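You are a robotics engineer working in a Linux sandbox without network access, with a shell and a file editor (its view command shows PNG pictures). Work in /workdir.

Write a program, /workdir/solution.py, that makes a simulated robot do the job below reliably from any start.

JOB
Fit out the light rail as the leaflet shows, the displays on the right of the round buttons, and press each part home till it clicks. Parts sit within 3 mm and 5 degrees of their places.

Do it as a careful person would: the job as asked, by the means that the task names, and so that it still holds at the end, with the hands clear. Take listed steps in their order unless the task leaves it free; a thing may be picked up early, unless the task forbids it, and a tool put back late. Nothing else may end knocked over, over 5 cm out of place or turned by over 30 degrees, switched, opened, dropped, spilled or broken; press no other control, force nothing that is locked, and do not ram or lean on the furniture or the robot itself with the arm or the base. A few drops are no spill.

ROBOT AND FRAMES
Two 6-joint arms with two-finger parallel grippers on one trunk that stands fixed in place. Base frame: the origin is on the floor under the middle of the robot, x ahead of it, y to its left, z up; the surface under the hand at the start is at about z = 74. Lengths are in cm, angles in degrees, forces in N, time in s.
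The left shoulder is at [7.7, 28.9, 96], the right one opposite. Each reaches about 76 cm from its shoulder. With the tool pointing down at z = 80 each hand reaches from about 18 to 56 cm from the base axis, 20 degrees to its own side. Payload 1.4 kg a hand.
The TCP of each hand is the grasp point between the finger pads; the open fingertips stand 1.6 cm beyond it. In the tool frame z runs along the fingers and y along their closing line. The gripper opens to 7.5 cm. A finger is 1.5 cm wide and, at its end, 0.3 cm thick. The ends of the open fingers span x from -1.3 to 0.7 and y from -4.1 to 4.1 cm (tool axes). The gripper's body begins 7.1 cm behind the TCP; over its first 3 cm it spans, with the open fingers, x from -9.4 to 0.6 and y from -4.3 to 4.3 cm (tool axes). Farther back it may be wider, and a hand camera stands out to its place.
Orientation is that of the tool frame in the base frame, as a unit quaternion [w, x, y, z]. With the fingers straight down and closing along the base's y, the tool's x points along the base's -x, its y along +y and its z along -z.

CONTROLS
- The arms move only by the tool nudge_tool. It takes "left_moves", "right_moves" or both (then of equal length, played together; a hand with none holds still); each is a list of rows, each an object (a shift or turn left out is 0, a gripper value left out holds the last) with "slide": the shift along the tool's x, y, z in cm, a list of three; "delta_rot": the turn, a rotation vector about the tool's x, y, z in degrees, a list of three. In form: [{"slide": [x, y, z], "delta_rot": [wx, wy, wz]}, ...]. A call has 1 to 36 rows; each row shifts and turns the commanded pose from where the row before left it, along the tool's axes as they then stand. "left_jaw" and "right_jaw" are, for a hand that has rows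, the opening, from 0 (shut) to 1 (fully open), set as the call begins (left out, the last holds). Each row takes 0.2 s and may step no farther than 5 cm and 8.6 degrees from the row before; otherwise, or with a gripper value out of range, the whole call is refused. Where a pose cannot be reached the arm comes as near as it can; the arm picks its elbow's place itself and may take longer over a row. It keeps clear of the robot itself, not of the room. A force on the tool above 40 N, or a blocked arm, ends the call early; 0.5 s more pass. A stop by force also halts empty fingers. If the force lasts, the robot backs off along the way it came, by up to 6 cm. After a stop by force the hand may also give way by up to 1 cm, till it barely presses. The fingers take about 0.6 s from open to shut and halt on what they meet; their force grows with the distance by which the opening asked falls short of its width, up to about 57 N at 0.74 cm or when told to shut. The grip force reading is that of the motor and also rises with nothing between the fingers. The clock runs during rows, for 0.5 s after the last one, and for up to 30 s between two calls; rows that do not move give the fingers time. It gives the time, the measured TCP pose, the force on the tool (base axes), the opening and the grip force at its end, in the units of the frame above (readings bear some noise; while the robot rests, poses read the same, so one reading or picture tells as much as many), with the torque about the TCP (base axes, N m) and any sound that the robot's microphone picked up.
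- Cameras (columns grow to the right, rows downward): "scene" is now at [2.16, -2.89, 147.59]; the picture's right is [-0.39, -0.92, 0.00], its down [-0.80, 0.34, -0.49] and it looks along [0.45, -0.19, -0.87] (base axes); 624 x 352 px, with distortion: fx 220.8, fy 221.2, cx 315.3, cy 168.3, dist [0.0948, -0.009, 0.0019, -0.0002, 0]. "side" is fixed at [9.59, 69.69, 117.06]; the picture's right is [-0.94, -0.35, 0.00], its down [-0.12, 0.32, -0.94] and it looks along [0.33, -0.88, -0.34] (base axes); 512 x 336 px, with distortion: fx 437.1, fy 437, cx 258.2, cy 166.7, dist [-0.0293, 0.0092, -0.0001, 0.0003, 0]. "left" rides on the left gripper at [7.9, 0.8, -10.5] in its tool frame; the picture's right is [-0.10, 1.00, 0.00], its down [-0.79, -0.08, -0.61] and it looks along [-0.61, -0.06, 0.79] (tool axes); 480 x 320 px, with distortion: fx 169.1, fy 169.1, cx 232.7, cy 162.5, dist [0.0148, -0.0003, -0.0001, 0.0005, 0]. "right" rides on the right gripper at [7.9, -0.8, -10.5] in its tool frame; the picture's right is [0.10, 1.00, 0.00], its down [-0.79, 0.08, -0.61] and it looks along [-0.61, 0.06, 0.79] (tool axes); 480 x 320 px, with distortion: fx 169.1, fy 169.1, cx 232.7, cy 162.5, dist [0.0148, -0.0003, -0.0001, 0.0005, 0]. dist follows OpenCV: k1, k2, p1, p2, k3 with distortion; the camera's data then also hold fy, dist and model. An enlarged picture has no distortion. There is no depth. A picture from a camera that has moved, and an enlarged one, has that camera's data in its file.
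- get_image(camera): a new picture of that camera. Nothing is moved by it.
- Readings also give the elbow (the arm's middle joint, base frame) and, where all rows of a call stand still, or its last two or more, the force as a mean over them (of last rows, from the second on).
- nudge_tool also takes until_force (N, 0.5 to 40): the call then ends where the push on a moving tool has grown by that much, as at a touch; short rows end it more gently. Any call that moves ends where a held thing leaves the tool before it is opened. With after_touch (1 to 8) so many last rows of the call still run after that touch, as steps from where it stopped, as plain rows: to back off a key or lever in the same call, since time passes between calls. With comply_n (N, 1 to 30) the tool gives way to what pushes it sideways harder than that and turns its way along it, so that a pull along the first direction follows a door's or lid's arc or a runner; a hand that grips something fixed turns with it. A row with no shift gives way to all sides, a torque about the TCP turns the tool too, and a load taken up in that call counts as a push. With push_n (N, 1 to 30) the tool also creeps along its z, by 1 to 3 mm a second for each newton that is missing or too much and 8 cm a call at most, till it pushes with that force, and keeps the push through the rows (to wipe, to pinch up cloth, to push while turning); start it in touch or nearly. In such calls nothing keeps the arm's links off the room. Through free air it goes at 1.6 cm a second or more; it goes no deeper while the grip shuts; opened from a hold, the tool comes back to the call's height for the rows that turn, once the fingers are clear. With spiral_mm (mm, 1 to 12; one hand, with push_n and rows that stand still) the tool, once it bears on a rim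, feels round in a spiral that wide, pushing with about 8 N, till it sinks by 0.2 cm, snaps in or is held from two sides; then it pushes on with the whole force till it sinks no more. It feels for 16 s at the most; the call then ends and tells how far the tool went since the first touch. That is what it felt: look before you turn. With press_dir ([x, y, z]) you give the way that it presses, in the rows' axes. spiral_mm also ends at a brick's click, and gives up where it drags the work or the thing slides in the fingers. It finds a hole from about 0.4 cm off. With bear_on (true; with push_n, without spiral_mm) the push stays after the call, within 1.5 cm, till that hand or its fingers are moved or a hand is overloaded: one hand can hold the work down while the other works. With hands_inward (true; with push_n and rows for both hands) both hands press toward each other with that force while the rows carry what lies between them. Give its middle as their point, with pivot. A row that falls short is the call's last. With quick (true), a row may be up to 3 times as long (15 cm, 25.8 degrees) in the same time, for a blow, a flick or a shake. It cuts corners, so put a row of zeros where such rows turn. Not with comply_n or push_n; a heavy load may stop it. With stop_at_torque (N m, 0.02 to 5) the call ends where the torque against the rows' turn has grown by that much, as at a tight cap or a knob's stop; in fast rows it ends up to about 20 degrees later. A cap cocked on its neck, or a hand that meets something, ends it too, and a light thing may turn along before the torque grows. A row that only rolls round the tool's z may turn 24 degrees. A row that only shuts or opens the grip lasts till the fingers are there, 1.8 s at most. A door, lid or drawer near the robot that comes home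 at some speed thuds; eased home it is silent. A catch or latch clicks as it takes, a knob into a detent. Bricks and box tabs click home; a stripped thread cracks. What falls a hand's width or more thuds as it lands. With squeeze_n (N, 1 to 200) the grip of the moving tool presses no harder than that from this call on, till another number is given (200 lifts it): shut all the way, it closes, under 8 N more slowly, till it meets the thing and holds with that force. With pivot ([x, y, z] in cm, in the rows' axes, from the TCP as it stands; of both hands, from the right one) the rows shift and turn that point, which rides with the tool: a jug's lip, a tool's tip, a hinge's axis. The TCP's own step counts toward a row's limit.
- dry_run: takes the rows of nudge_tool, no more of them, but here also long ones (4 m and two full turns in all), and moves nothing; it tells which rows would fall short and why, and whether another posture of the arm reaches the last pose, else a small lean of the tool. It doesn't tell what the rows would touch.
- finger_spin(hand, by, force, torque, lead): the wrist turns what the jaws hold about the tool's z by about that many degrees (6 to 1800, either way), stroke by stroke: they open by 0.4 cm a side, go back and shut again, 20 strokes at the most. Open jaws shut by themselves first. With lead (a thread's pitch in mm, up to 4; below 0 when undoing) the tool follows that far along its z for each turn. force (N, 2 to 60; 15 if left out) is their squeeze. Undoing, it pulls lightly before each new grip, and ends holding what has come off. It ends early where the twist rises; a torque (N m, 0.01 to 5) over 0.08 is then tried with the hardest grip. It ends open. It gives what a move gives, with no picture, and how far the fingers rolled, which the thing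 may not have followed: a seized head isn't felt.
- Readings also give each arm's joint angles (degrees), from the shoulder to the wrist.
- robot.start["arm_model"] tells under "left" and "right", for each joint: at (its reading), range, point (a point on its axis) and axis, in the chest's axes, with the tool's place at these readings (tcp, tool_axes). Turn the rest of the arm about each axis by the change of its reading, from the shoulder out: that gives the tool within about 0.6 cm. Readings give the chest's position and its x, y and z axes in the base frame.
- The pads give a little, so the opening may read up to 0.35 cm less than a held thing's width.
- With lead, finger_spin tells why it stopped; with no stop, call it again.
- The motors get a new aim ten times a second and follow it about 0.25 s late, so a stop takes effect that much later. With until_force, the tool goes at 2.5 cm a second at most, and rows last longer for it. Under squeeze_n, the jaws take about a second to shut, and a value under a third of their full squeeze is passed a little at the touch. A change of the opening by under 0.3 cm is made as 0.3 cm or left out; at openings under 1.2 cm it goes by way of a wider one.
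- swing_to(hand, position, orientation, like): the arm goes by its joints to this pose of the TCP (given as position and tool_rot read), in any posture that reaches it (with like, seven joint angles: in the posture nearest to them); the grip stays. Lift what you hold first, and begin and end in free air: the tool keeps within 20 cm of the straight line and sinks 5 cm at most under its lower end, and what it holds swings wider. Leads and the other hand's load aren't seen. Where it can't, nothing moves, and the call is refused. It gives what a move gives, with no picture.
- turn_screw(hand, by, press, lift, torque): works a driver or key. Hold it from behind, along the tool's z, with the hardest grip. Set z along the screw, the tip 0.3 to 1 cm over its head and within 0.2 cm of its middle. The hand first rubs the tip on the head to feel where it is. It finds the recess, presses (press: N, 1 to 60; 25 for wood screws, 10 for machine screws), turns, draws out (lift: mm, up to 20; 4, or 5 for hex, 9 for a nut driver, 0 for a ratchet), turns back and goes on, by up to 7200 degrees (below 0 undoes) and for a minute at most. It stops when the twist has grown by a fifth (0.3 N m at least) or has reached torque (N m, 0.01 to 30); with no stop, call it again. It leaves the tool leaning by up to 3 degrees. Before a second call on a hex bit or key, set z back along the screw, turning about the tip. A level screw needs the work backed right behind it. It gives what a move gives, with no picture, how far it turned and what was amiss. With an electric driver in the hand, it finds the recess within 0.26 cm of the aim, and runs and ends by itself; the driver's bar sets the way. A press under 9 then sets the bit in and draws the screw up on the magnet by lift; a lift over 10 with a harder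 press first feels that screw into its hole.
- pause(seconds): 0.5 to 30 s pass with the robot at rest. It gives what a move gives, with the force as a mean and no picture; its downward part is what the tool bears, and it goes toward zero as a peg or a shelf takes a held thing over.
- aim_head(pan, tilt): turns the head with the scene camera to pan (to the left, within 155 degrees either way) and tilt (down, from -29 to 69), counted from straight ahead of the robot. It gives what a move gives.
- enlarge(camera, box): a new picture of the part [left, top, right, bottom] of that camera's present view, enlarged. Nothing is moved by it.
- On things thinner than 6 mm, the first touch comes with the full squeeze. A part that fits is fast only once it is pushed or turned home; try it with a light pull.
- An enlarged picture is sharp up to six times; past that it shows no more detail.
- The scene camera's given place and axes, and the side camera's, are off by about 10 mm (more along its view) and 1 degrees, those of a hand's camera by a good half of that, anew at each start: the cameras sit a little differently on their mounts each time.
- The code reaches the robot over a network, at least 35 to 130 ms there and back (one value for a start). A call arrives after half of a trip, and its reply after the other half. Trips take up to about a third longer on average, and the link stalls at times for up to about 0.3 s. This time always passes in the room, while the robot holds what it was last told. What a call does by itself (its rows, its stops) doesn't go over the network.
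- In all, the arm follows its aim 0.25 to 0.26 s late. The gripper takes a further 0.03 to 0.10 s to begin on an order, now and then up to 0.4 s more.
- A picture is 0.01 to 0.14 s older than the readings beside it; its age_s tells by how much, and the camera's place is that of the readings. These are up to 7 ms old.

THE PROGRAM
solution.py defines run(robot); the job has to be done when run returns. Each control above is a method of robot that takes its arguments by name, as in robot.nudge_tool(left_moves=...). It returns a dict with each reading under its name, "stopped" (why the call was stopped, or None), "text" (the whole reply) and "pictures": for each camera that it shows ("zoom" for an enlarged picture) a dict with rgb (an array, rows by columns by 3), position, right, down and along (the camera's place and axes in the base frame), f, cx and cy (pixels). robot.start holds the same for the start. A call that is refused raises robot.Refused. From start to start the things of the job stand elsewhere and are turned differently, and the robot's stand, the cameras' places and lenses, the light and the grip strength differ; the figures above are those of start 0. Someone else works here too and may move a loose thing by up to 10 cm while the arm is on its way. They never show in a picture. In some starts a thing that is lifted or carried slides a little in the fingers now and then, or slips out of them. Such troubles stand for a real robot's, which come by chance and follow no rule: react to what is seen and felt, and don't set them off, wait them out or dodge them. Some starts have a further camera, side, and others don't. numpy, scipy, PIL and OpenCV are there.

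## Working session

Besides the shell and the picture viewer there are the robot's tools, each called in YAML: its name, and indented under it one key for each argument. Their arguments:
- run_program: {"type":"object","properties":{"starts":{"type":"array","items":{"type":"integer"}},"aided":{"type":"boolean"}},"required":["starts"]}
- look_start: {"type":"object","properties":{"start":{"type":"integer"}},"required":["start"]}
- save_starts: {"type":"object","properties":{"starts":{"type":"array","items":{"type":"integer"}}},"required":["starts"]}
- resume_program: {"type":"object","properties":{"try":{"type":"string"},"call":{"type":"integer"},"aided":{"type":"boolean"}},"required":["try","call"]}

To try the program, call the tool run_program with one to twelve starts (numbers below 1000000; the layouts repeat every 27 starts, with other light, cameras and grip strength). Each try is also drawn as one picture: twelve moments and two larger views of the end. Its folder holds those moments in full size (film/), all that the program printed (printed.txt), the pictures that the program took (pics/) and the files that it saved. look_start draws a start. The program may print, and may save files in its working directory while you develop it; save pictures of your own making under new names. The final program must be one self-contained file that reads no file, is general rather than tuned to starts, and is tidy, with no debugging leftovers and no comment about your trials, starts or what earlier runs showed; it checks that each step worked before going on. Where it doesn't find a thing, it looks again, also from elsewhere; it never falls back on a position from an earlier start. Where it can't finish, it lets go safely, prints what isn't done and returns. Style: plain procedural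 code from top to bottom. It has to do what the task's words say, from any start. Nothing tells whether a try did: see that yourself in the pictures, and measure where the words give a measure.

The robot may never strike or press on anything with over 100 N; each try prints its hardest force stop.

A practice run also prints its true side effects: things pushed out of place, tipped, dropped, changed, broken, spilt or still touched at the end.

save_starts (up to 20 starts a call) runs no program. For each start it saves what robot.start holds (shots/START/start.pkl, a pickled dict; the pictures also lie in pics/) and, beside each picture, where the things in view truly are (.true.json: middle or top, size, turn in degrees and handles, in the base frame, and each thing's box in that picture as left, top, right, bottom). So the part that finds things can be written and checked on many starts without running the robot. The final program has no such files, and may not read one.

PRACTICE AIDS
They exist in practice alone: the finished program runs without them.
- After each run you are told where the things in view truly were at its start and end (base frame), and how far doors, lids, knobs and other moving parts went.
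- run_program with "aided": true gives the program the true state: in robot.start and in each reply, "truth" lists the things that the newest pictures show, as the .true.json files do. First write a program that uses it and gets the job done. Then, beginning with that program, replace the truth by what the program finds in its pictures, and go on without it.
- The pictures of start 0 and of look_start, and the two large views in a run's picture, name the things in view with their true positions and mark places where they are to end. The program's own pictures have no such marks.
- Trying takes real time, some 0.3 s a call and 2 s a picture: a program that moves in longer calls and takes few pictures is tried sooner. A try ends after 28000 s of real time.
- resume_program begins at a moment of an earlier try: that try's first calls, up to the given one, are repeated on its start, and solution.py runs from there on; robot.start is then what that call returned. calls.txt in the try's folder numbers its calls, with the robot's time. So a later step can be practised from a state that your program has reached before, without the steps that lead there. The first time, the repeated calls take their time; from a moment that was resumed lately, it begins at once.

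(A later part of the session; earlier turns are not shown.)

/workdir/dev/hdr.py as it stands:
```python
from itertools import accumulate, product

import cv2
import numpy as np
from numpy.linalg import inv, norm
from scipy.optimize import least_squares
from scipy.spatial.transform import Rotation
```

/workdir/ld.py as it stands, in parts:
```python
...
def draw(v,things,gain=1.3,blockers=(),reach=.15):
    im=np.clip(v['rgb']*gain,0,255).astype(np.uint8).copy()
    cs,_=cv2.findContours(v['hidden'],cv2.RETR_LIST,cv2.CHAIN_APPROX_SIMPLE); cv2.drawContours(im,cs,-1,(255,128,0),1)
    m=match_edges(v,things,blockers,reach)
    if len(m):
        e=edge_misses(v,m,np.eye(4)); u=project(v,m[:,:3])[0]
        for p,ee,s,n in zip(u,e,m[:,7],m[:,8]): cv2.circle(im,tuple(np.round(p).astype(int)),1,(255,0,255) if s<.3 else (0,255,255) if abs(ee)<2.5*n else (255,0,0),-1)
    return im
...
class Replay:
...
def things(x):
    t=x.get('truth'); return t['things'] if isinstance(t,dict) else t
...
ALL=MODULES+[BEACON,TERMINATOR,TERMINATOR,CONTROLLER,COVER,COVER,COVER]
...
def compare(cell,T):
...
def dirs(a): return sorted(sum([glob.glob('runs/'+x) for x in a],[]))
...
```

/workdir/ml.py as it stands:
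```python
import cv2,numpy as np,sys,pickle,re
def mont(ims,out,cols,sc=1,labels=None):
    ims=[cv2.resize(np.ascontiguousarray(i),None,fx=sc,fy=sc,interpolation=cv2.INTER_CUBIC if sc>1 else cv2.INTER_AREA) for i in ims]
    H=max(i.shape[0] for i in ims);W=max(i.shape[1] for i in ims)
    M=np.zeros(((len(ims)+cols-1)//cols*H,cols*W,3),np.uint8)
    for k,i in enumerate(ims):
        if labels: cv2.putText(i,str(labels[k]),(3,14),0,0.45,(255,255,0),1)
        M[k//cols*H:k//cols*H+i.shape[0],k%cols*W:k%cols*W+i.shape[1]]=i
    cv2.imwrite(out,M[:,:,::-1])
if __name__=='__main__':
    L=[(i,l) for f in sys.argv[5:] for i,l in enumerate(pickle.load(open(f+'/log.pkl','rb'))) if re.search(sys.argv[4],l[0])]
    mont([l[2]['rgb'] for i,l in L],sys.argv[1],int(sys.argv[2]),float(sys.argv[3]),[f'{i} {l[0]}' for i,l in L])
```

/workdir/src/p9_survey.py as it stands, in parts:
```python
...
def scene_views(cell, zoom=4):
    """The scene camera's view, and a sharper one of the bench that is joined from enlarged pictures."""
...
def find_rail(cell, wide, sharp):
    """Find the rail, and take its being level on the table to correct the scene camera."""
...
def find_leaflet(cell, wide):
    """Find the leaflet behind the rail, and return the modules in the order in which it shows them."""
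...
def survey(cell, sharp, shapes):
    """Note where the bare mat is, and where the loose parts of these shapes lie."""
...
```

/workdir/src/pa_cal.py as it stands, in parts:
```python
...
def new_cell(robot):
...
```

```bash
cd /workdir && cat src/p8_move.py src/p9_survey.py src/pa_cal.py src/pb_plan.py
```

```text
# ---------------------------------------------------------------- moving the arms
# The dict cell holds all that is known: the last reading, each arm's calibration and the things' poses.

ROW_CM, ROW_DEGREES, MOST_ROWS = 3.5, 7.5, 36
STILL = np.eye(4)


def note(cell, reply):
    """Keep the readings of a reply, and whether it tells of a click."""
    cell["clicked"] |= any(sound in str(reply.get("heard")) for sound in ("snap", "click"))
    for hand in SIDES:
        read = frame(reply[hand + "_position"])
        read[:3, :3] = Rotation.from_quat(np.roll(reply[hand + "_tool_rot"], -1)).as_matrix()
        cell[hand].update(read=read, jaws=reply[hand + "_gripper_width"])
    cell["reading"] = reply


def as_true(cell, hand, read):
    return bent_pose(cell[hand]["errors"], *posture(hand, read))


def as_read(cell, hand, true):
    read = true
    for _ in range(4):
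        read = read @ inv(as_true(cell, hand, read)) @ true
    return read


def tool_pose(cell, hand):
    return as_true(cell, hand, cell[hand]["read"])


def reach_margin(cell, hand, tools):
    """Degrees that the joints have to spare at these true tool poses."""
    errors = cell[hand]["errors"]
    return solve_joints(hand, inv(stand_error(errors)) @ tools, errors[6:12])[1]


def fixed_things(cell):
    return [(RAIL, cell["rail"])] + cell["fitted"]


def loose_things(cell, but=None):
    return cell["obstacles"] + [(part["shape"], part["pose"]) for part in cell["loose"] if part is not but]


def nudge(cell, hand, steps, **options):
    """Run steps, given as motions in the tool frame. Returns whether they ran without a stop."""
    rows = [{"slide": six[:3].tolist(), "delta_rot": six[3:].tolist()} for six in map(twist, steps)]
    for first in range(0, len(rows), MOST_ROWS):
        reply = cell["robot"].nudge_tool(**{hand + "_moves": rows[first:first + MOST_ROWS]}, **options)
        note(cell, reply)
        if reply["stopped"]:
            return False
    return True


def straight(motion, stride):
    """Steps of at most stride that make up a motion along a straight line."""
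    six = twist(motion)
    count = int(max(norm(six[:3]) / stride, norm(six[3:]) / ROW_DEGREES)) + 1
    return [inv(untwist(six * k / count)) @ untwist(six * (k + 1) / count) for k in range(count)]


def move(cell, hand, goal, stride=1.5, tolerance=1.0):
    """Go straight to a true pose, making up for what the arm falls short. Returns whether it got there."""
    read = as_read(cell, hand, goal)
    for _ in range(3):
        if not nudge(cell, hand, straight(inv(cell[hand]["read"]) @ read, stride) + [STILL]):
            return False
        miss = norm((cell[hand]["read"] - read)[:3, 3])
        if miss < tolerance:
            break
    return miss < max(tolerance, 0.6)


def set_jaws(cell, hand, width):
    nudge(cell, hand, [STILL] * 2, **{hand + "_jaw": float(np.clip(width / OPENING, 0, 1))})


def travel(cell, hand, goal, load=None):
    """Go by the joints to a true pose, in an arc just high enough to clear everything."""
    first, last = (solve_joints(hand, pose)[0] for pose in (cell[hand]["read"], as_read(cell, hand, goal)))
    spheres = hand_spheres(cell[hand]["jaws"])
    spheres = spheres if load is None else np.vstack([spheres, part_spheres(*load)])
    phase = np.linspace(0, np.pi, 12 + int(np.abs(last - first).max() / 3))
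    level = first + np.outer((1 - np.cos(phase)) / 2, last.clip(JOINT_LOW, JOINT_HIGH) - first)
    errors = [inv(pose) @ as_true(cell, hand, pose) for pose in (link_frames(hand, joints)[-1] for joints in level)]
    for lift in range(0, 42, 3):
        path = [link_frames(hand, joints)[-1] for joints in level - np.outer(np.sin(phase), [0, lift, 0, 0, 0, 0])]
        gaps = clearance(np.matmul(path, errors), spheres, fixed_things(cell) + loose_things(cell))
        wanted = np.minimum(np.interp(phase, [0, np.pi], gaps[[0, -1]]) - 0.2 + 2 * np.sin(phase), 2)
        if np.all(gaps >= wanted):
            break
    corners = [cell[hand]["read"]]
    for pose, following in zip(path[1:], path[2:]):
        if len(straight(inv(corners[-1]) @ following, ROW_CM)) > 1:
            corners.append(pose)
    legs = [inv(start) @ end for start, end in zip(corners, corners[1:] + path[-1:])]
    ran = nudge(cell, hand, [step for leg in legs for step in straight(leg, ROW_CM)] + [STILL])
    return ran and norm((tool_pose(cell, hand) - goal)[:3, 3]) < 2


def parking_pose(hand):
    return frame((12, 52 * SIDES[hand], 100), (0, 0, 75 * SIDES[hand])) @ DOWN


def park(cell, hand):
    """Take a hand out of the other's way and out of the scene camera's view."""
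    goal = parking_pose(hand)
    if norm((cell[hand]["read"] - goal)[:3, 3]) < 3:
        return
    if cell["rail"] is not None:
        travel(cell, hand, as_true(cell, hand, goal))
    else:
        orientation = np.roll(Rotation.from_matrix(goal[:3, :3]).as_quat(), 1)
        note(cell, cell["robot"].swing_to(hand=hand, position=goal[:3, 3].tolist(), orientation=orientation.tolist()))


def make_way(cell, hand):
    for other in SIDES:
        if other != hand:
            park(cell, other)


# ---------------------------------------------------------------- surveying the bench

def mat_pixels(view):
    """Pixels of the middle of the bench, most of which show the mat."""
    pixels = project(view, [(x, y, TABLE) for x in np.arange(28, 62, 0.5) for y in np.arange(-40, 35, 0.5)])[0]
    return sample(view["rgb"], pixels[in_sight(view, pixels)][None])


def balanced_gains(picture, pose):
    return white_balance(mat_pixels(make_view(picture, pose, np.ones(3, np.float32))))


def scene_views(cell, zoom=4):
    """The scene camera's view, and a sharper one of the bench that is joined from enlarged pictures."""
    picture = cell["robot"].get_image(camera="scene")["pictures"]["scene"]
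    pose = cell["scene error"] @ camera_pose(picture)
    gains = balanced_gains(picture, pose)
    wide = make_view(picture, pose, gains)
    size = np.array(wide["hidden"].shape[::-1]) // zoom
    corner = np.round(project(wide, WORK_CENTRE - [1, 8, 0])[0] - size * [1.4, 0.95]).astype(int)
    warp = np.array([[zoom, 0, -zoom * corner[0]], [0, zoom, -zoom * corner[1]], [0, 0, 1.0]])
    extent = tuple(int(pixels) for pixels in zoom * size * [2.8, 1.9])
    blurred = cv2.warpAffine(wide["rgb"], warp[:2], extent)
    sharp = {"rgb": blurred.copy(), "lens": warp @ wide["lens"], "pose": pose, "hidden": np.zeros(extent[::-1], np.uint8)}
    for place in product(range(3), range(2)):
        start = corner + np.round(0.9 * size * place).astype(int)
        reply = cell["robot"].enlarge(camera="scene", box=np.r_[start, start + size].tolist())
        tile = make_view(reply["pictures"]["zoom"], pose, gains)
        onto = (sharp["lens"] @ inv(tile["lens"]))[:2]
        rgb = cv2.warpAffine(tile["rgb"], onto, extent)
        filled = cv2.warpAffine(np.ones(tile["hidden"].shape, np.float32), onto, extent) > 0.999
        sharp["rgb"][filled] = rgb[filled] * np.median((blurred[filled] + 1) / (rgb[filled] + 1), axis=0)
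    return wide, sharp


def find_rail(cell, wide, sharp):
    """Find the rail, and take its being level on the table to correct the scene camera."""
    pivot = frame(WORK_CENTRE, (0, 0, -90))
    guess = pivot @ frame((-RAIL_SPAN / 2, 0, 0))
    for spread, tries in (([14, 8, 1, 0.01, 0.01, 8], 50000), ([16, 10, 1.5, 0.01, 0.01, 30], 300000)):
        rough = search_rail(wide, guess, pivot, np.array(spread), tries) @ guess
        fit = fit_edges([sharp], [(RAIL, rough)], rough @ frame((RAIL_SPAN / 2, 0, 0)),
                        np.array([1, 1, 1, 0.1, 1, 2]), (0.8, 0.5, 0.3, 0.25))
        if fit["share"] > 0.65:
            seen = fit["motion"] @ rough
            cell["rail"] = frame((*seen[:2, 3], TABLE + RAIL_HEIGHT), (0, 0, heading(seen[:, 0])))
            cell["scene error"] = cell["rail"] @ inv(seen)
            sharp["pose"] = cell["scene error"] @ sharp["pose"]
            return True
    return False


def find_leaflet(cell, wide):
    """Find the leaflet behind the rail, and return the modules in the order in which it shows them."""
    pivot = cell["rail"] @ frame((RAIL_SPAN / 2, 21, -RAIL_HEIGHT))
    grid = np.array([(x, 0, z) for x in np.arange(-23.25, 23.3, 1.5) for z in np.arange(-2.25, 32.3, 1.5)])
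    weights = np.where((grid == grid.clip(LEAFLET["low"], LEAFLET["high"])).all(axis=1), 1.0, -1.0)
    guess = pivot @ LEAFLET_LEAN
    pose = search_bright(wide, moved(guess, grid), weights, pivot, np.array([10, 5, 0.1, 1, 0.3, 15]), 10000) @ guess
    cell["obstacles"] = [(DECK, np.eye(4)), (LEAFLET, pose)]
    page = np.array([[(x, 0, z) for x in np.arange(-20, 20, 0.3)] for z in np.arange(2, 29, 0.3)])
    page = sample(wide["rgb"], project(wide, moved(pose, page))[0])
    peaks = [cv2.minMaxLoc(cv2.blur(likeness(page, module["colour"]), (9, 5))) for module in MODULES]
    if min(peak[1] for peak in peaks) < 0.4:
        return None
    return [MODULES[index] for index in np.argsort([peak[3][0] for peak in peaks])]


def survey(cell, sharp, shapes):
    """Note where the bare mat is, and where the loose parts of these shapes lie."""
    mat = cv2.morphologyEx(np.uint8(likeness(cv2.blur(sharp["rgb"], (5, 5)), "mat") > 0.5), cv2.MORPH_OPEN, np.ones((9, 9)))
    _, labels, stats, _ = cv2.connectedComponentsWithStats(mat)
    bench = np.zeros_like(mat)
    paint(bench, np.argwhere(labels == 1 + np.argmax(stats[1:, cv2.CC_STAT_AREA]))[:, ::-1])
    cell["bench"] = dict(sharp, hidden=1 - bench)
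    others = fixed_things(cell) + cell["obstacles"]
    cell["loose"] = []
    for shape in MODULES + [BEACON, TERMINATOR, CONTROLLER, COVER]:
        wanted = sum(other is shape for other in shapes)
        if wanted:
            area = without(cell["bench"], others)["hidden"] == 0
            for match in find_parts(sharp, shape, others, area, shape["name"] in cell["tumbled"])[:wanted]:
                cell["loose"].append({"shape": shape, "pose": match["pose"], "seen by": [], "match": match})
                others.append((shape, match["pose"]))


# ---------------------------------------------------------------- looking with the hands

# Distance along the rail from the hand's own end, roll, outward lean, sideways lean and stand-off.
CALIBRATION_VIEWS = [(12, 0, 10, 0, 16), (5, 50, 0, 0, 12), (15, 85, 15, 20, 11), (30, 0, 35, 0, 13),
                     (22, -50, 20, 0, 11), (8, -85, 5, -20, 11), (10, -10, -10, 10, 11), (20, 20, 25, -15, 14)]
FINGERTIP_BOX = [113, 40, 353, 200]


def take_picture(cell, hand, box=None):
    if box is None:
        picture = cell["robot"].get_image(camera=hand)["pictures"][hand]
    else:
        picture = cell["robot"].enlarge(camera=hand, box=box)["pictures"]["zoom"]
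    cell[hand]["read"] = camera_pose(picture) @ inv(cell[hand]["mount as read"])
    return picture


def hand_view(cell, hand, picture):
    tool = tool_pose(cell, hand)
    view = make_view(picture, tool @ cell[hand]["mount"], cell[hand]["gains"])
    hide_hand(view, tool, cell[hand]["jaws"])
    return view


def look(cell, hand, centre=None, zoom=2):
    """The hand camera's whole view, or an enlarged one around a point."""
    if centre is None:
        return hand_view(cell, hand, take_picture(cell, hand))
    whole = hand_view(cell, hand, cell["robot"].start["pictures"][hand])
    size = np.array(whole["hidden"].shape[::-1])
    start = np.clip(project(whole, centre)[0] - size / zoom / 2, 0, size - size / zoom)
    return hand_view(cell, hand, take_picture(cell, hand, np.r_[start, start + size / zoom].astype(int).tolist()))


def learn(cell, hand, view, fit, pivot):
    """Refit the arm's errors to all its sightings of the rail, this one included."""
    arm = cell[hand]
    doubt = inv(fit["information"] + 1e-3 * np.eye(6)) + np.diag(np.square([0.08] * 3 + [0.3] * 3))
    arm["sightings"].append((posture(hand, cell[hand]["read"]), inv(pivot) @ inv(fit["motion"]) @ view["pose"],
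                             pivot, np.linalg.cholesky(inv(doubt)).T))
    refit_errors(arm)


def refit_errors(arm):
    def misses(scaled):
        errors = ERROR_MEANS + ERROR_SPREADS * scaled
        return np.concatenate([scaled] + [weight @ twist(camera @ inv(bent_pose(errors, *stance) @ arm["mount"]) @ pivot)
                                          for stance, camera, pivot, weight in arm["sightings"]])

    best = least_squares(misses, (arm["errors"] - ERROR_MEANS) / ERROR_SPREADS, method="lm", xtol=1e-2, ftol=1e-2)
    arm["errors"] = ERROR_MEANS + ERROR_SPREADS * best.x


def calibrate(cell, hand):
    """Look at the rail from several sides to learn where the hand, its camera and its fingertips truly are."""
    arm, close_ups = cell[hand], []
    make_way(cell, hand)
    for along, roll, outward, sideways, distance in CALIBRATION_VIEWS:
        pivot = cell["rail"] @ frame((along if hand == "left" else RAIL_SPAN - along, 0, 0))
        facing = frame(pivot[:3, 3], (0, 0, heading(pivot[:3, 3] - arm_base(hand))))
        tool = facing @ frame(degrees=(sideways, -outward, 0)) @ frame((0, 0, distance), (0, 0, roll)) @ DOWN
        if reach_margin(cell, hand, tool) < 4 or len(arm["sightings"]) == 6:
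            continue
        travel(cell, hand, tool)
        picture = take_picture(cell, hand)
        if not close_ups:
            arm["gains"] = balanced_gains(picture, tool_pose(cell, hand) @ arm["mount"])
        views = [hand_view(cell, hand, picture), hand_view(cell, hand, take_picture(cell, hand, FINGERTIP_BOX))]
        close_ups.append(views[1])
        rough = search_rail(views[0], cell["rail"], tool @ frame((0, 0, -15)), np.array([1.2] * 3 + [2.5] * 3), 10000)
        fit = fit_edges(views, [(RAIL, cell["rail"])], pivot, np.array([5] * 3 + [10] * 3), (0.6, 0.3, 0.15, 0.12), start=rough)
        trace("cal", hand, fit["share"], twist(inv(pivot) @ fit["motion"] @ pivot))
        if fit["share"] > 0.72:
            learn(cell, hand, views[0], fit, pivot)
    if len(arm["sightings"]) < 3:
        return False
    tips = find_fingertips(close_ups)
    if len(tips) == 2:
        arm["mount"] = fit_mount(close_ups[0], arm["mount"], tips)
        refit_errors(arm)
    return len(tips) == 2


def new_cell(robot):
    cell = {"robot": robot, "scene error": np.eye(4), "rail": None, "obstacles": [], "loose": [], "fitted": [],
            "tumbled": set(), "clicked": False}
    for hand in SIDES:
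        cell[hand] = {"gains": np.ones(3, np.float32), "errors": ERROR_MEANS, "sightings": []}
    note(cell, robot.start)
    for hand in SIDES:
        cell[hand]["mount"] = cell[hand]["mount as read"] = inv(cell[hand]["read"]) @ camera_pose(robot.start["pictures"][hand])
    return cell


# ---------------------------------------------------------------- planning

PAD = np.array([-0.1, 0, 0.6])
TIP_CORNERS = [(-1.3, 0, 1.6), (0.7, 0, 1.6)]
JAW_GAP = 1.7
STAGING_COST = 2.5


def grip_width(shape, grasp):
    return np.abs(grasp[..., :3, 1]).round() @ np.ptp(np.vstack([shape["body"], shape["plug"]]), axis=0)


def list_grasps(shape):
    """Tool poses in the part's frame, each with the fingers as deep as the table and the rail allow."""
    centre, half = (shape["low"] + shape["high"]) / 2, (shape["high"] - shape["low"]) / 2
    closings = [frame(centre, (0, 0, yaw)) for yaw in range(0, 360, 180 if shape["round"] else 90)]
    closings += [frame(centre + [0, 0, shape["plug"][:, 2].min() / 2], (roll, 0, 0)) for roll in (-90, 90)]
    grasps = []
    for closing, tilt in product(closings, range(-180, 180, 5)):
        grasp = closing @ frame(degrees=(0, tilt, 0)) @ DOWN @ frame(-PAD)
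        way = grasp[:3, 2]
        tips = (moved(grasp, TIP_CORNERS) - centre) * np.sign(way)
        excess = np.maximum(tips.max(axis=0) - half + 0.25, 0) * (np.abs(way) > 0.45)
        grasps.append(frame(-np.sign(way) * excess) @ grasp)
    return np.array(grasps)


def hover_pose(tool):
    return raised(tool @ frame((0, 0, -3)), 2.5)


def stance_costs(cell, part, poses, grasps, seated):
    """How awkward it is to hold the part at each pose (rows) with each hand and grasp (columns)."""
    tools, widths = poses[:, None] @ grasps, grip_width(part["shape"], grasps)
    tilt = np.degrees(np.arccos(np.clip(-tools[..., 2, 2], -1, 1)))
    usable = (tilt < 63) & (np.abs(tools[..., 2, 1]) < 0.1)
    costs = np.full((len(SIDES),) + tilt.shape, np.inf)
    for cost, hand in zip(costs, SIDES):
        spare = np.minimum(reach_margin(cell, hand, tools[usable]), reach_margin(cell, hand, hover_pose(tools[usable])))
        cost[usable] = np.where(spare > 4, 3 * ramp(spare, 18, 4) ** 2, np.inf)
    for width in np.unique(widths[np.isfinite(costs).any(axis=(0, 1))]):
        some = np.isfinite(costs).any(axis=0) & (widths == width)
        spheres = hand_spheres(width if seated else min(width + JAW_GAP, OPENING))
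        known, unsure = (fixed_things(cell), []) if seated else ([], fixed_things(cell))
        floor = TABLE if seated else lowest(part["shape"], poses[0])
        gap = np.minimum(*(clearance(stance, spheres, unsure + loose_things(cell, part), -np.inf)
                           for stance in (tools[some], hover_pose(tools[some]))))
        free = (clearance(tools[some], spheres, known, floor) > 0.12) & (gap > 0)
        costs[:, some] += np.where(free, 3 * ramp(gap, 1.2, 0) ** 2, np.inf)
    insecure = (widths + JAW_GAP > OPENING) | (np.abs(grasps[:, 2, 1]) > 0.5)
    camera_low = tools[..., 2, 0] < 0
    return np.hstack(costs + insecure + (tilt / (np.where(camera_low, 20, 28) if seated else 50)) ** 2)


def staging_poses(cell, part):
    """Poses at a few free spots between the arms where the part may be set down to be taken anew."""
    spots = np.array([frame((x, y, TABLE)) for x in range(30, 62, 2) for y in range(-24, 25, 2)])
    room = clearance(raised(spots, 1), np.zeros((1, 4)), fixed_things(cell) + loose_things(cell, part), -np.inf)
    for edge in lathe([(5, 0)])[::9]:
        room *= in_sight(cell["bench"], project(cell["bench"], spots[:, :3, 3] + edge)[0], 0)
    distance = np.max([norm((spots[:, :3, 3] - arm_base(hand))[:, :2], axis=1) for hand in SIDES], axis=0)
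    chosen = []
    for index in np.argsort(distance - 4 * np.minimum(room, 8)):
        if room[index] > 5 and len(chosen) < 4 and all(norm(spots[index] - spot) > 9 for spot in chosen):
            chosen.append(spots[index])
    rests = resting_poses(part["shape"])
    rests = rests[:1] if rests[0][2, :3] @ part["pose"][2, :3] > 0.9 else rests
    return np.array([spot @ frame(degrees=(0, 0, yaw)) @ rest
                     for spot, yaw, rest in product(chosen, range(0, 360, 20), rests)]).reshape(-1, 4, 4)


def plan_transfer(cell, part, seat):
    """The first leg of the easiest way of a part to its seat, by way of staging spots where need be."""
    grasps = list_grasps(part["shape"])
    sources, targets = twins(part["shape"], part["pose"]), twins(part["shape"], seat)
    taking, fitting = stance_costs(cell, part, sources, grasps, False), stance_costs(cell, part, targets, grasps, True)
    leaving = fitting
    if (taking.min(axis=0) + fitting.min(axis=0)).min() > STAGING_COST:
        spots = staging_poses(cell, part)
        staging, targets = stance_costs(cell, part, spots, grasps, False), np.concatenate([targets, spots])
        for _ in range(4):
            onward = (staging + leaving.min(axis=0)).min(axis=1, keepdims=True)
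            leaving = np.vstack([fitting, staging + STAGING_COST + onward])
    totals = taking.min(axis=0) + leaving.min(axis=0)
    best = np.argmin(totals)
    target = np.argmin(leaving[:, best])
    return {"cost": totals[best], "part": part, "hand": list(SIDES)[best // len(grasps)], "grasp": grasps[best % len(grasps)],
            "source": sources[np.argmin(taking[:, best])], "target": targets[target], "final": target < len(fitting)}


def list_seats(cell, modules):
    """Shape and pose of every part on the finished rail, the narrow ones before their wide neighbours."""
    seats = [(COVER, x) for x, _ in POCKETS[2::2]] + [(TERMINATOR, RAIL_SPAN), (TERMINATOR, 0)]
    seats += [(module, x) for module, (x, _) in zip(modules, POCKETS[1::2])] + [(CONTROLLER, POCKETS[0][0])]
    seats = [(shape, cell["rail"] @ frame((x, 0, 0))) for shape, x in seats]
    return seats + [(BEACON, seats[-1][1] @ SOCKET)]
```

```bash
cd /workdir && cat src/pc_do.py; cat ld.py t3.py t4.py pv.py
```

```text
# ---------------------------------------------------------------- taking a part

def leaning_poses(hand, point, leans, rolls):
    """Tool poses at a point, leant outward from the arm's base and rolled."""
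    facing = frame(point, (0, 0, heading(point - arm_base(hand))))
    return np.array([facing @ frame(degrees=(0, -lean, 0)) @ frame(degrees=(0, 0, roll)) @ DOWN
                     for lean, roll in product(leans, rolls)])


def inspect(cell, hand, part, like):
    """Find a loose part with a hand's camera, from steeply above and with the tool turned much like a given pose."""
    shape, centre = part["shape"], middle(part["shape"], part["pose"])
    others, tumbled = fixed_things(cell) + loose_things(cell, part), shape["name"] in cell["tumbled"]
    tools = leaning_poses(hand, centre, range(-15, 61, 15), range(-100, 101, 20))
    tools = np.concatenate([tools @ frame(back) for back in ((-0.7, 0, -11), (3.5, 0, -9))])
    eyes = (tools @ cell[hand]["mount"])[:, :3, 3] - centre
    merit = 5 * eyes[:, 2] / norm(eyes, axis=1) + 0.3 * (tools[:, :3, :3] * like[:3, :3]).sum(axis=(1, 2))
    merit += np.minimum(reach_margin(cell, hand, tools), 6) + 5 * np.minimum(clearance(tools, hand_spheres(OPENING), others), 2)
    make_way(cell, hand)
    set_jaws(cell, hand, OPENING)
    travel(cell, hand, tools[np.argmax(merit)])
    match = locate_part(look(cell, hand, centre, 2.4), shape, centre, 3, others, 0.4, tumbled)
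    if match is None or match["share"] < 0.6:
        match = locate_part(look(cell, hand), shape, centre, 12, others, 0.4, tumbled)
        if match is not None:
            centre = middle(shape, match["pose"])
            match = locate_part(look(cell, hand, centre, 2.4), shape, centre, 3, others, 0.4, tumbled)
    if match is None:
        return False
    trace("  seen", twist(inv(part["pose"]) @ nearest_twin(shape, match["pose"], part["pose"])), match["quality"], match["share"])
    shift = norm(middle(shape, match["pose"]) - middle(shape, part["pose"]))
    part["seen by"] = [] if shift > 3 else [hand] + (part["seen by"] if shift < 0.6 else [])
    part["pose"] = match["pose"]
    return True


def holding(cell, plan):
    return abs(cell[plan["hand"]]["jaws"] + 0.1 - grip_width(plan["part"]["shape"], plan["grasp"])) < 0.4


def let_go(cell, hand):
    set_jaws(cell, hand, cell[hand]["jaws"] + JAW_GAP)
    move(cell, hand, hover_pose(tool_pose(cell, hand)))


def track_held(cell, plan, view, doubt):
    """Measure the part's pose in the fingers; only a clearly better fit is taken for a slide."""
    tool = tool_pose(cell, plan["hand"])
    things, pivot = [(plan["part"]["shape"], tool @ plan["held"])], tool @ frame(PAD)
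    fit = fit_edges([view], things, pivot, doubt * np.array([1, 0.2, 1, 3, 7, 3]), (0.35, 0.2, 0.12, 0.1))
    trace("  held", twist(inv(pivot) @ fit["motion"] @ pivot), fit["share"], fit["count"])
    if fit["share"] < 0.7:
        starts = [pivot @ frame((x, 0, z), (0, pitch, 0)) @ inv(pivot)
                  for x, z, pitch in product((-0.6, 0, 0.6), (-0.3, 0.5), (-12, 0, 12))]
        slid = max((fit_edges([view], things, pivot, np.array([1, 0.05, 1, 0.7, 12, 0.7]), (0.4, 0.25, 0.15, 0.1), start=start)
                    for start in starts), key=lambda other: other["share"])
        trace("  slid", twist(inv(pivot) @ slid["motion"] @ pivot), slid["share"], slid["count"])
        if slid["share"] > max(fit["share"] + 0.2, 0.6):
            fit = slid
    plan["held"] = inv(tool) @ fit["motion"] @ tool @ plan["held"]


def take(cell, plan):
    """Check that the part still lies as seen, grip it and lift it. Returns whether the hand holds it."""
    hand, part, grasp, source = plan["hand"], plan["part"], plan["grasp"], plan["source"]
    shape, centre = part["shape"], middle(part["shape"], source)
    make_way(cell, hand)
    if not travel(cell, hand, hover_pose(source @ grasp)):
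        return False
    fit = fit_edges([look(cell, hand, centre)], [(shape, source)], frame(centre), np.array([0.2, 0.2, 0.2, 0.3, 0.3, 1.5]),
                    (0.4, 0.25, 0.15), fixed_things(cell) + loose_things(cell, part))
    trace("  check", twist(inv(frame(centre)) @ fit["motion"] @ frame(centre)), fit["share"])
    if fit["share"] > 0.55:
        source = fit["motion"] @ source
    elif part["seen by"][:2] != [hand, hand]:
        return False
    set_jaws(cell, hand, grip_width(shape, grasp) + JAW_GAP)
    if move(cell, hand, raised(source @ grasp, 1.2) @ frame((0, 0, -1)), tolerance=0.4):
        move(cell, hand, source @ grasp, 0.7, 0.2)
        trace("  at", twist(inv(source) @ tool_pose(cell, hand) @ inv(grasp)), cell["reading"][hand + "_wrist_force"])
        set_jaws(cell, hand, 0)
    trace("  shut", cell[hand]["jaws"])
    if not holding(cell, plan):
        let_go(cell, hand)
        return False
    offset = (inv(tool_pose(cell, hand)) @ source @ grasp)[:3, 3]
    plan["held"] = frame(offset * [1, 0, 1]) @ inv(grasp)
    move(cell, hand, raised(source @ grasp, 1.5), 0.7)
    move(cell, hand, hover_pose(source @ grasp))
    if holding(cell, plan):
        track_held(cell, plan, look(cell, hand, middle(shape, tool_pose(cell, hand) @ plan["held"])), 0.25)
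    return holding(cell, plan)


def set_down(cell, plan, target):
    """Stand the held part on the table. Returns whether it stayed in the fingers till then."""
    hand, part = plan["hand"], plan["part"]
    travel(cell, hand, hover_pose(target @ inv(plan["held"])), (part["shape"], plan["held"]))
    if not holding(cell, plan):
        return False
    track_held(cell, plan, look(cell, hand, middle(part["shape"], tool_pose(cell, hand) @ plan["held"])), 0.1)
    goal = target @ inv(plan["held"])
    move(cell, hand, raised(goal, 0.8))
    move(cell, hand, raised(goal, -0.15), 0.3)
    trace("  down", twist(inv(target) @ tool_pose(cell, hand) @ plan["held"]), cell["reading"][hand + "_wrist_force"])
    let_go(cell, hand)
    part["pose"] = target
    return True


def push(cell, hand, force, steps=(STILL,) * 8, **options):
    """Press straight down with a force."""
    nudge(cell, hand, steps, push_n=force, press_dir=(-tool_pose(cell, hand)[2, :3]).tolist(), **options)


def fingertip_pose(cell, hand, point, others):
    """The handiest pose of the shut hand that has its lowest tip at a point, and its merit."""
    tools = leaning_poses(hand, point, range(0, 71, 5), range(-105, 106, 15))
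    tools = np.array([tool @ frame((0.3 + 0.8 * np.clip(8 * tool[2, 0], -1, 1), 0, -1.5)) for tool in tools])
    spare = np.minimum(reach_margin(cell, hand, tools), reach_margin(cell, hand, raised(tools, 1.5)))
    merit = 0.1 * np.minimum(spare, 12) + 2 * np.minimum(clearance(tools, hand_spheres(0), others), 0.8) - tools[:, 2, 2]
    return tools[np.argmax(merit)], merit.max()


def drag(cell, hand, part):
    """Draw a part that can't be gripped where it lies toward the arm and into the open, with a fingertip on its top."""
    shape, others = part["shape"], fixed_things(cell) + loose_things(cell, part)
    centre = middle(shape, part["pose"])
    ways = lathe([(1, 0)])
    inward = (arm_base(hand) - centre) / norm(arm_base(hand) - centre)
    room = np.min([clearance(np.array([frame(length * way) for way in ways]), part_spheres(shape, part["pose"]), others, -np.inf)
                   for length in (2, 4, 6)], axis=0)
    way = ways[np.argmax(np.minimum(room, 2) + 2 * ways @ inward)]
    point = np.r_[(centre - 0.4 * shape["high"][:2].min() * way)[:2], moved(part["pose"], shape["body"])[:, 2].max()]
    tool, merit = fingertip_pose(cell, hand, point, others)
    trace("  drag", way, merit, solve_joints(hand, tool))
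    set_jaws(cell, hand, 0)
    if travel(cell, hand, hover_pose(tool)) and move(cell, hand, raised(tool, 0.8), tolerance=0.3):
        push(cell, hand, 2)
        push(cell, hand, 2, straight(inv(tool) @ frame(6 * way) @ tool, 0.5))
    move(cell, hand, hover_pose(tool_pose(cell, hand)))


# ---------------------------------------------------------------- fitting a part

def sight_seat(cell, plan, doubt):
    """Measure the held part and its seat in the same pictures. Returns the part's offset from home."""
    hand, shape, seat = plan["hand"], plan["part"]["shape"], plan["target"]
    views = [look(cell, hand), look(cell, hand, moved(seat, (0, 0, 1)))]
    track_held(cell, plan, views[1], 0.06)
    pose = tool_pose(cell, hand) @ plan["held"]
    things = [(other, plan["seen"] @ inv(seat) @ place) for other, place in fixed_things(cell)]
    fit = fit_edges(views, things, plan["seen"], doubt * np.array([1, 1, 1, 2, 2, 2]), (doubt + 0.15, 0.25, 0.15, 0.1),
                    [(shape, pose), (shape, pose @ frame((0, 0, -PLUG)))] + loose_things(cell, plan["part"]))
    plan["seen"] = fit["motion"] @ plan["seen"]
    trace("  rail", twist(inv(seat) @ plan["seen"]), fit["share"], fit["count"], "off", twist(inv(plan["seen"]) @ pose))
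    return twist(inv(plan["seen"]) @ pose)


def line_up(cell, plan):
    """Bring the held part just above its seat by eye. Returns whether it is there."""
    hand, plan["seen"] = plan["hand"], plan["target"]
    hover = hover_pose(raised(plan["target"], 1) @ inv(plan["held"]))
    if not (travel(cell, hand, hover, (plan["part"]["shape"], plan["held"])) and holding(cell, plan)):
        return False
    sight_seat(cell, plan, 0.4)
    for height in (2.3, PLUG + 0.5, PLUG + 0.4, PLUG + 0.4):
        if not (move(cell, hand, raised(plan["seen"], height) @ inv(plan["held"]), 1) and holding(cell, plan)):
            return False
        offset = sight_seat(cell, plan, 0.08)
        if offset[2] < PLUG + 0.7 and norm(offset[:2]) < 0.1:
            break
    return True


def insert(cell, plan):
    """Push the held part into its seat. Returns whether it went in; cell["clicked"] tells if it is home."""
    for _ in range(3):
        if not line_up(cell, plan):
            return False
        cell["clicked"] = False
        for force, options in ((16, {}), (26, {"spiral_mm": 6}), (30, {})):
            push(cell, plan["hand"], force, **options)
            trace("  pushed", force, twist(inv(plan["seen"]) @ tool_pose(cell, plan["hand"]) @ plan["held"]), cell["reading"][plan["hand"] + "_wrist_force"], extra(cell))
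            if cell["clicked"]:
                return True
        if not holding(cell, plan):
            return False
        if sight_seat(cell, plan, 0.15)[2] < 0.5:
            return True
        move(cell, plan["hand"], raised(tool_pose(cell, plan["hand"]), 2), 0.7)
    return False


def press_home(cell, hand, shape, seat):
    """Press on a part that sits in its seat with the shut fingertips, clear of its button, till it clicks."""
    point = moved(seat, (1.0 if shape["marks"] else 0, 0, shape["high"][2]))
    tool, _ = fingertip_pose(cell, hand, point, fixed_things(cell)[:-1] + loose_things(cell))
    move(cell, hand, hover_pose(tool_pose(cell, hand)))
    set_jaws(cell, hand, 0)
    if travel(cell, hand, hover_pose(tool)) and move(cell, hand, raised(tool, 1.2), tolerance=0.25):
        for force in (22, 30, 30):
            if not cell["clicked"]:
                push(cell, hand, force)
                trace("  pressed", force, (tool_pose(cell, hand) - tool)[:3, 3], cell["reading"][hand + "_wrist_force"])
    move(cell, hand, hover_pose(tool))


def look_over(cell):
    """Park both hands and survey the bench anew."""
    for hand in SIDES:
        park(cell, hand)
    survey(cell, scene_views(cell)[1], [shape for shape, _ in cell["open seats"]])
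    trace("SURVEY", [(p["shape"]["name"], twist(p["pose"]).round().tolist()) for p in cell["loose"] if p["shape"]["name"] in cell["tumbled"]])


def fill_seat(cell, shape, seat):
    """Bring a part of this shape to the seat and press it home. Returns whether it is in."""
    for _ in range(12):
        plans = [plan_transfer(cell, part, seat) for part in cell["loose"] if part["shape"] is shape]
        if not plans:
            return False
        plan = min(plans, key=lambda option: option["cost"])
        part = plan["part"]
        hand = plan["hand"] if np.isfinite(plan["cost"]) else "left" if part["pose"][1, 3] > 0 else "right"
        if not inspect(cell, hand, part, plan["source"] @ plan["grasp"]):
            look_over(cell)
            continue
        plan = plan_transfer(cell, part, seat)
        trace(shape["name"], plan["hand"], plan["cost"], plan["final"], tilts(plan), plan["source"][:2, 3], plan["target"][:2, 3])
        if np.isinf(plan["cost"]):
            drag(cell, hand, part)
            continue
        if part["seen by"][:1] != [plan["hand"]]:
            continue
        if take(cell, plan):
            if plan["final"] and insert(cell, plan):
                let_go(cell, hand)
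                cell["loose"] = [other for other in cell["loose"] if other is not part]
                cell["fitted"].append((shape, seat))
                if not cell["clicked"]:
                    press_home(cell, hand, shape, plan["seen"])
                trace("DONE", shape["name"], cell["clicked"])
                return True
            if holding(cell, plan) and set_down(cell, plan, plan["source" if plan["final"] else "target"]):
                continue
        if "held" in plan:
            trace("LOST")
            cell["tumbled"].add(shape["name"])
            let_go(cell, hand)
            look_over(cell)
    return False


def run(robot):
    cell = new_cell(robot)
    for hand in SIDES:
        park(cell, hand)
    robot.aim_head(pan=-5, tilt=55)
    wide, sharp = scene_views(cell)
    find_rail(cell, wide, sharp)
    cell["open seats"] = list_seats(cell, find_leaflet(cell, wide))
    survey(cell, sharp, [shape for shape, _ in cell["open seats"]])
    for hand in SIDES:
        trace(calibrate(cell, hand), cell[hand]["errors"])
    for shape, seat in cell["open seats"]:
        if fill_seat(cell, shape, seat):
            cell["open seats"] = [other for other in cell["open seats"] if other[1] is not seat]
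    for hand in SIDES:
        park(cell, hand)
    trace("OPEN", [shape["name"] for shape, _ in cell["open seats"]])
import pickle,glob,sys,time,json
for f in ['dev/hdr.py']+sorted(glob.glob('src/p*.py')): exec(compile(open(f).read(),f,'exec'))
from ml import mont
np.set_printoptions(precision=3,suppress=True,linewidth=170)
def rpose(r,h):
    T=frame(r[h+'_position']); T[:3,:3]=Rotation.from_quat(np.roll(r[h+'_tool_rot'],-1)).as_matrix(); return T
def draw(v,things,gain=1.3,blockers=(),reach=.15):
    im=np.clip(v['rgb']*gain,0,255).astype(np.uint8).copy()
    cs,_=cv2.findContours(v['hidden'],cv2.RETR_LIST,cv2.CHAIN_APPROX_SIMPLE); cv2.drawContours(im,cs,-1,(255,128,0),1)
    m=match_edges(v,things,blockers,reach)
    if len(m):
        e=edge_misses(v,m,np.eye(4)); u=project(v,m[:,:3])[0]
        for p,ee,s,n in zip(u,e,m[:,7],m[:,8]): cv2.circle(im,tuple(np.round(p).astype(int)),1,(255,0,255) if s<.3 else (0,255,255) if abs(ee)<2.5*n else (255,0,0),-1)
    return im
def trace(*a): print(*[f"{x:.2f}" if isinstance(x,(float,np.floating)) else x for x in a])
class Replay:
    class Refused(Exception): pass
    def __init__(s,d):
        s.start,s.L=pickle.load(open(d+'/log.pkl','rb')); s.i=0
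    def __getattr__(s,n):
        def f(**k):
            e=s.L[s.i]; assert e[0]==n,(s.i,e[0],n); s.i+=1; return e[2]
        return f
def things(x):
    t=x.get('truth'); return t['things'] if isinstance(t,dict) else t
def u8(v,g=1.2): return np.clip(v['rgb']*g,0,255).astype(np.uint8).copy()
ALL=MODULES+[BEACON,TERMINATOR,TERMINATOR,CONTROLLER,COVER,COVER,COVER]
def tname(sh): return 'light module' if 'module' in sh['name'] else sh['name']
def compare(cell,T):
    out=[];P=[]
    for p in cell['loose']:
        sh=p['shape'];c=moved(p['pose'],(sh['low']+sh['high']-[0,0,PLUG])/2)
        t=min([t for t in T if t['name']==tname(sh)],key=lambda t:norm(c-t['centre']))
        dy=wrapped(heading(p['pose'][:3,2 if sh['round'] else 0])-t['yaw']); dy=wrapped(2*dy)/2 if sh is COVER else dy
        P.append((sh,c-t['centre'],dy,np.degrees(np.arccos(p['pose'][2,2].clip(-1,1)))-t['tilt'],p.get('match')))
    m=np.median([p[1] for p in P],0)
    for sh,e,dy,dt,ma in P:
        if norm(e-m)>1.5 or abs(dy)>10 or abs(dt)>10: out.append(f"{sh['name']} {(e-m).round(1)} yaw {dy:.0f} tilt {dt:.0f} q {ma['quality']:.2f} s {ma['share']:.2f}")
    return len(P),m.round(1),out
BY={s['name']:s for s in ALL}
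def snaps(d):
    L=pickle.load(open(d+'/log.pkl','rb'))[1]; S=pickle.load(open(d+'/snap.pkl','rb'))
    # rigid motion true base -> my world, from the first snapshot's loose parts
    T=things(next(e[2] for e in L if e[0]=='get_image')); A=[];B=[]
    for n,p in S[0]['loose']:
        sh=BY[n]; c=centre_of(sh,p); t=min([t for t in T if t['name']==tname(sh)],key=lambda t:norm(c-t['centre']))
        if not sh['round'] and norm(c-t['centre'])<4: A.append(t['centre'][:2]); B.append(c[:2])
    A=np.array(A)@[1,1j];B=np.array(B)@[1,1j]; a=np.angle(((B-B.mean())*np.conj(A-A.mean())).sum()); t=B.mean()-A.mean()*np.exp(1j*a)
    W=frame((t.real,t.imag,0),(0,0,np.degrees(a)))
    for s in S:
        x=L[s['i']-1][2]; s['picture']=list(x['pictures'].values())[0]; s['truth']=things(x) or []; s['W']=W; s['wide']='dist' in s['picture']
        s['shape']=BY[s['name']]; s['fixed']=[(RAIL,s['rail'])]+[(BY[n],p) for n,p in s['fitted']]
        s['others']=s['fixed']+[(DECK,np.eye(4)),(LEAFLET,s['leaflet'])]+[(BY[n],p) for n,p in s['loose']]; s['d']=d.split('/')[-1]
    return S,L
def centre_of(sh,p): return moved(p,(sh['low']+sh['high']-[0,0,PLUG])/2)
def sview(s):
    v=make_view(s['picture'],s['pose'],s['gains']); hide_hand(v,s['tool'],s['jaw']); return v
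def true_of(s,c):
    T=[t for t in s['truth'] if t['name']==tname(s['shape'])]
    return min(T,key=lambda t:norm(moved(s['W'],t['centre'])-c)) if T else None
def dirs(a): return sorted(sum([glob.glob('runs/'+x) for x in a],[]))
def crop(im,v,c,h=110):
    u=np.round(project(v,c)[0]).astype(int); im=cv2.copyMakeBorder(im,h,h,h,h,0); u=np.clip(u,0,[479,319]); return im[u[1]:u[1]+2*h,u[0]:u[0]+2*h].copy()
from ld import *
ims=[]
for d in sorted(sum([glob.glob(a) for a in sys.argv[1:]],[])):
    r=Replay(d); cell=new_cell(r); r.i=[e[0] for e in r.L].index('get_image'); T=things(r.L[r.i][2])
    wide,sharp=scene_views(cell); ok=find_rail(cell,wide,sharp)
    m=find_leaflet(cell,wide); im=u8(wide)
    c=project(wide,moved(cell['obstacles'][1][1],[(-21,0,0),(21,0,0),(21,0,30),(-21,0,30)]))[0]
    cv2.polylines(im,[np.round(c).astype(np.int32)],True,(255,0,255)); ims.append(im[20:180,190:400])
    t0=time.time(); survey(cell,sharp,ALL); print(d,round(time.time()-t0,1),compare(cell,T))
mont(ims,'v/a.png',4,1.6)
from ld import *
def tl(T): return round(np.degrees(np.arcsin(np.clip(T[2,0],-1,1))))
for d in sorted(sum([glob.glob(a) for a in sys.argv[1:]],[])):
    r=Replay(d); cell=new_cell(r); r.i=[e[0] for e in r.L].index('get_image'); T=things(r.L[r.i][2])
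    wide,sharp=scene_views(cell); ok=find_rail(cell,wide,sharp)
    mods=find_leaflet(cell,wide); survey(cell,sharp,ALL); t0=time.time(); out=[]
    for shape,seat in list_seats(cell,mods):
        s=shape['name'].split()[-1][:3]
        for k in range(4):
            p=min([plan_transfer(cell,q,seat) for q in cell['loose'] if q['shape'] is shape],key=lambda p:p['cost'])
            s+=f" {p['hand'][0]}{p['cost']:.1f}({tl(p['source']@p['grasp'])},{tl(p['target']@p['grasp'])})"
            if p['final'] or not np.isfinite(p['cost']): break
            p['part']['pose']=p['target']
        cell['loose']=[q for q in cell['loose'] if q is not p['part']]; cell['fitted'].append((shape,seat)); out.append(s)
    print(d,round(time.time()-t0,1),' | '.join(out))
# usage: pv.py rundir cols scale idx...   (idx = 1-based call numbers or ranges a-b; only pictures are shown)
import pickle,sys,cv2,numpy as np
from ml import mont
ims=[];L=None
cols,sc=int(sys.argv[1]),float(sys.argv[2])
for a in sys.argv[3:]:
    if '_' in a: L=pickle.load(open('runs/'+a+'/log.pkl','rb'))[1]; continue
    lo,hi=(map(int,a.split('-')) if '-' in a else (int(a),int(a)))
    for i in range(lo,hi+1):
        n,k,x=L[i-1]
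        if n in('get_image','enlarge'):
            im=list(x['pictures'].values())[0]['rgb'].copy(); im=cv2.resize(im,(480,320)); cv2.putText(im,str(i),(5,25),0,.9,(255,255,0),2); ims.append(im)
mont(ims,'v/a.png',cols,sc)
```

View /workdir/start0/pics/000_scene.png

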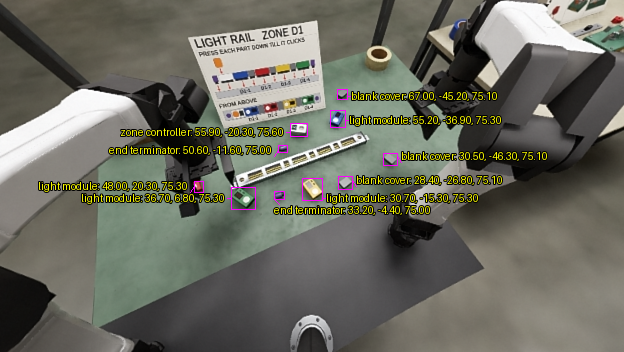

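```bash
cd /workdir && cat > t9.py <<'E'
from ld import *
ims=[]
for d in dirs(sys.argv[1:]):
    r=Replay(d); cell=new_cell(r); r.i=[e[0] for e in r.L].index('get_image'); T=things(r.L[r.i][2])
    wide,sharp=scene_views(cell); ok=find_rail(cell,wide,sharp)
    m=find_leaflet(cell,wide)
    survey(cell,sharp,ALL); print(d,compare(cell,T))
    print([(p['shape']['name'][:5],round(float(p['match']['quality']),2),round(float(p['match']['share']),2)) for p in cell['loose']])
    ims.append(draw(sharp,[(p['shape'],p['pose']) for p in cell['loose']]))
mont(ims,'v/a.png',1,.8)
E
OMP_NUM_THREADS=1 python t9.py 007_start11 007_start6
```

```text
runs/007_start11 (10, array([ 0.,  0., -0.]), [])
[('blue ', 0.79, 0.97), ('red m', 0.78, 1.0), ('yello', 0.73, 0.89), ('green', 0.67, 1.0), ('end t', 0.54, 0.79), ('end t', 0.61, 0.62), ('zone ', 0.5, 0.78), ('blank', 0.65, 0.6), ('blank', 0.6, 0.6), ('blank', 0.46, 0.58)]
runs/007_start6 (11, array([-0.7,  0.2, -0. ]), ['blank cover [15. 28.  0.] yaw 75 tilt 0 q 0.06 s 0.78'])
[('blue ', 0.77, 0.94), ('red m', 0.72, 0.94), ('yello', 0.64, 1.0), ('green', 0.74, 0.96), ('beaco', 0.42, 0.63), ('end t', 0.6, 0.79), ('end t', 0.52, 0.77), ('zone ', 0.6, 0.73), ('blank', 0.55, 0.73), ('blank', 0.6, 0.63), ('blank', 0.06, 0.78)]
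```

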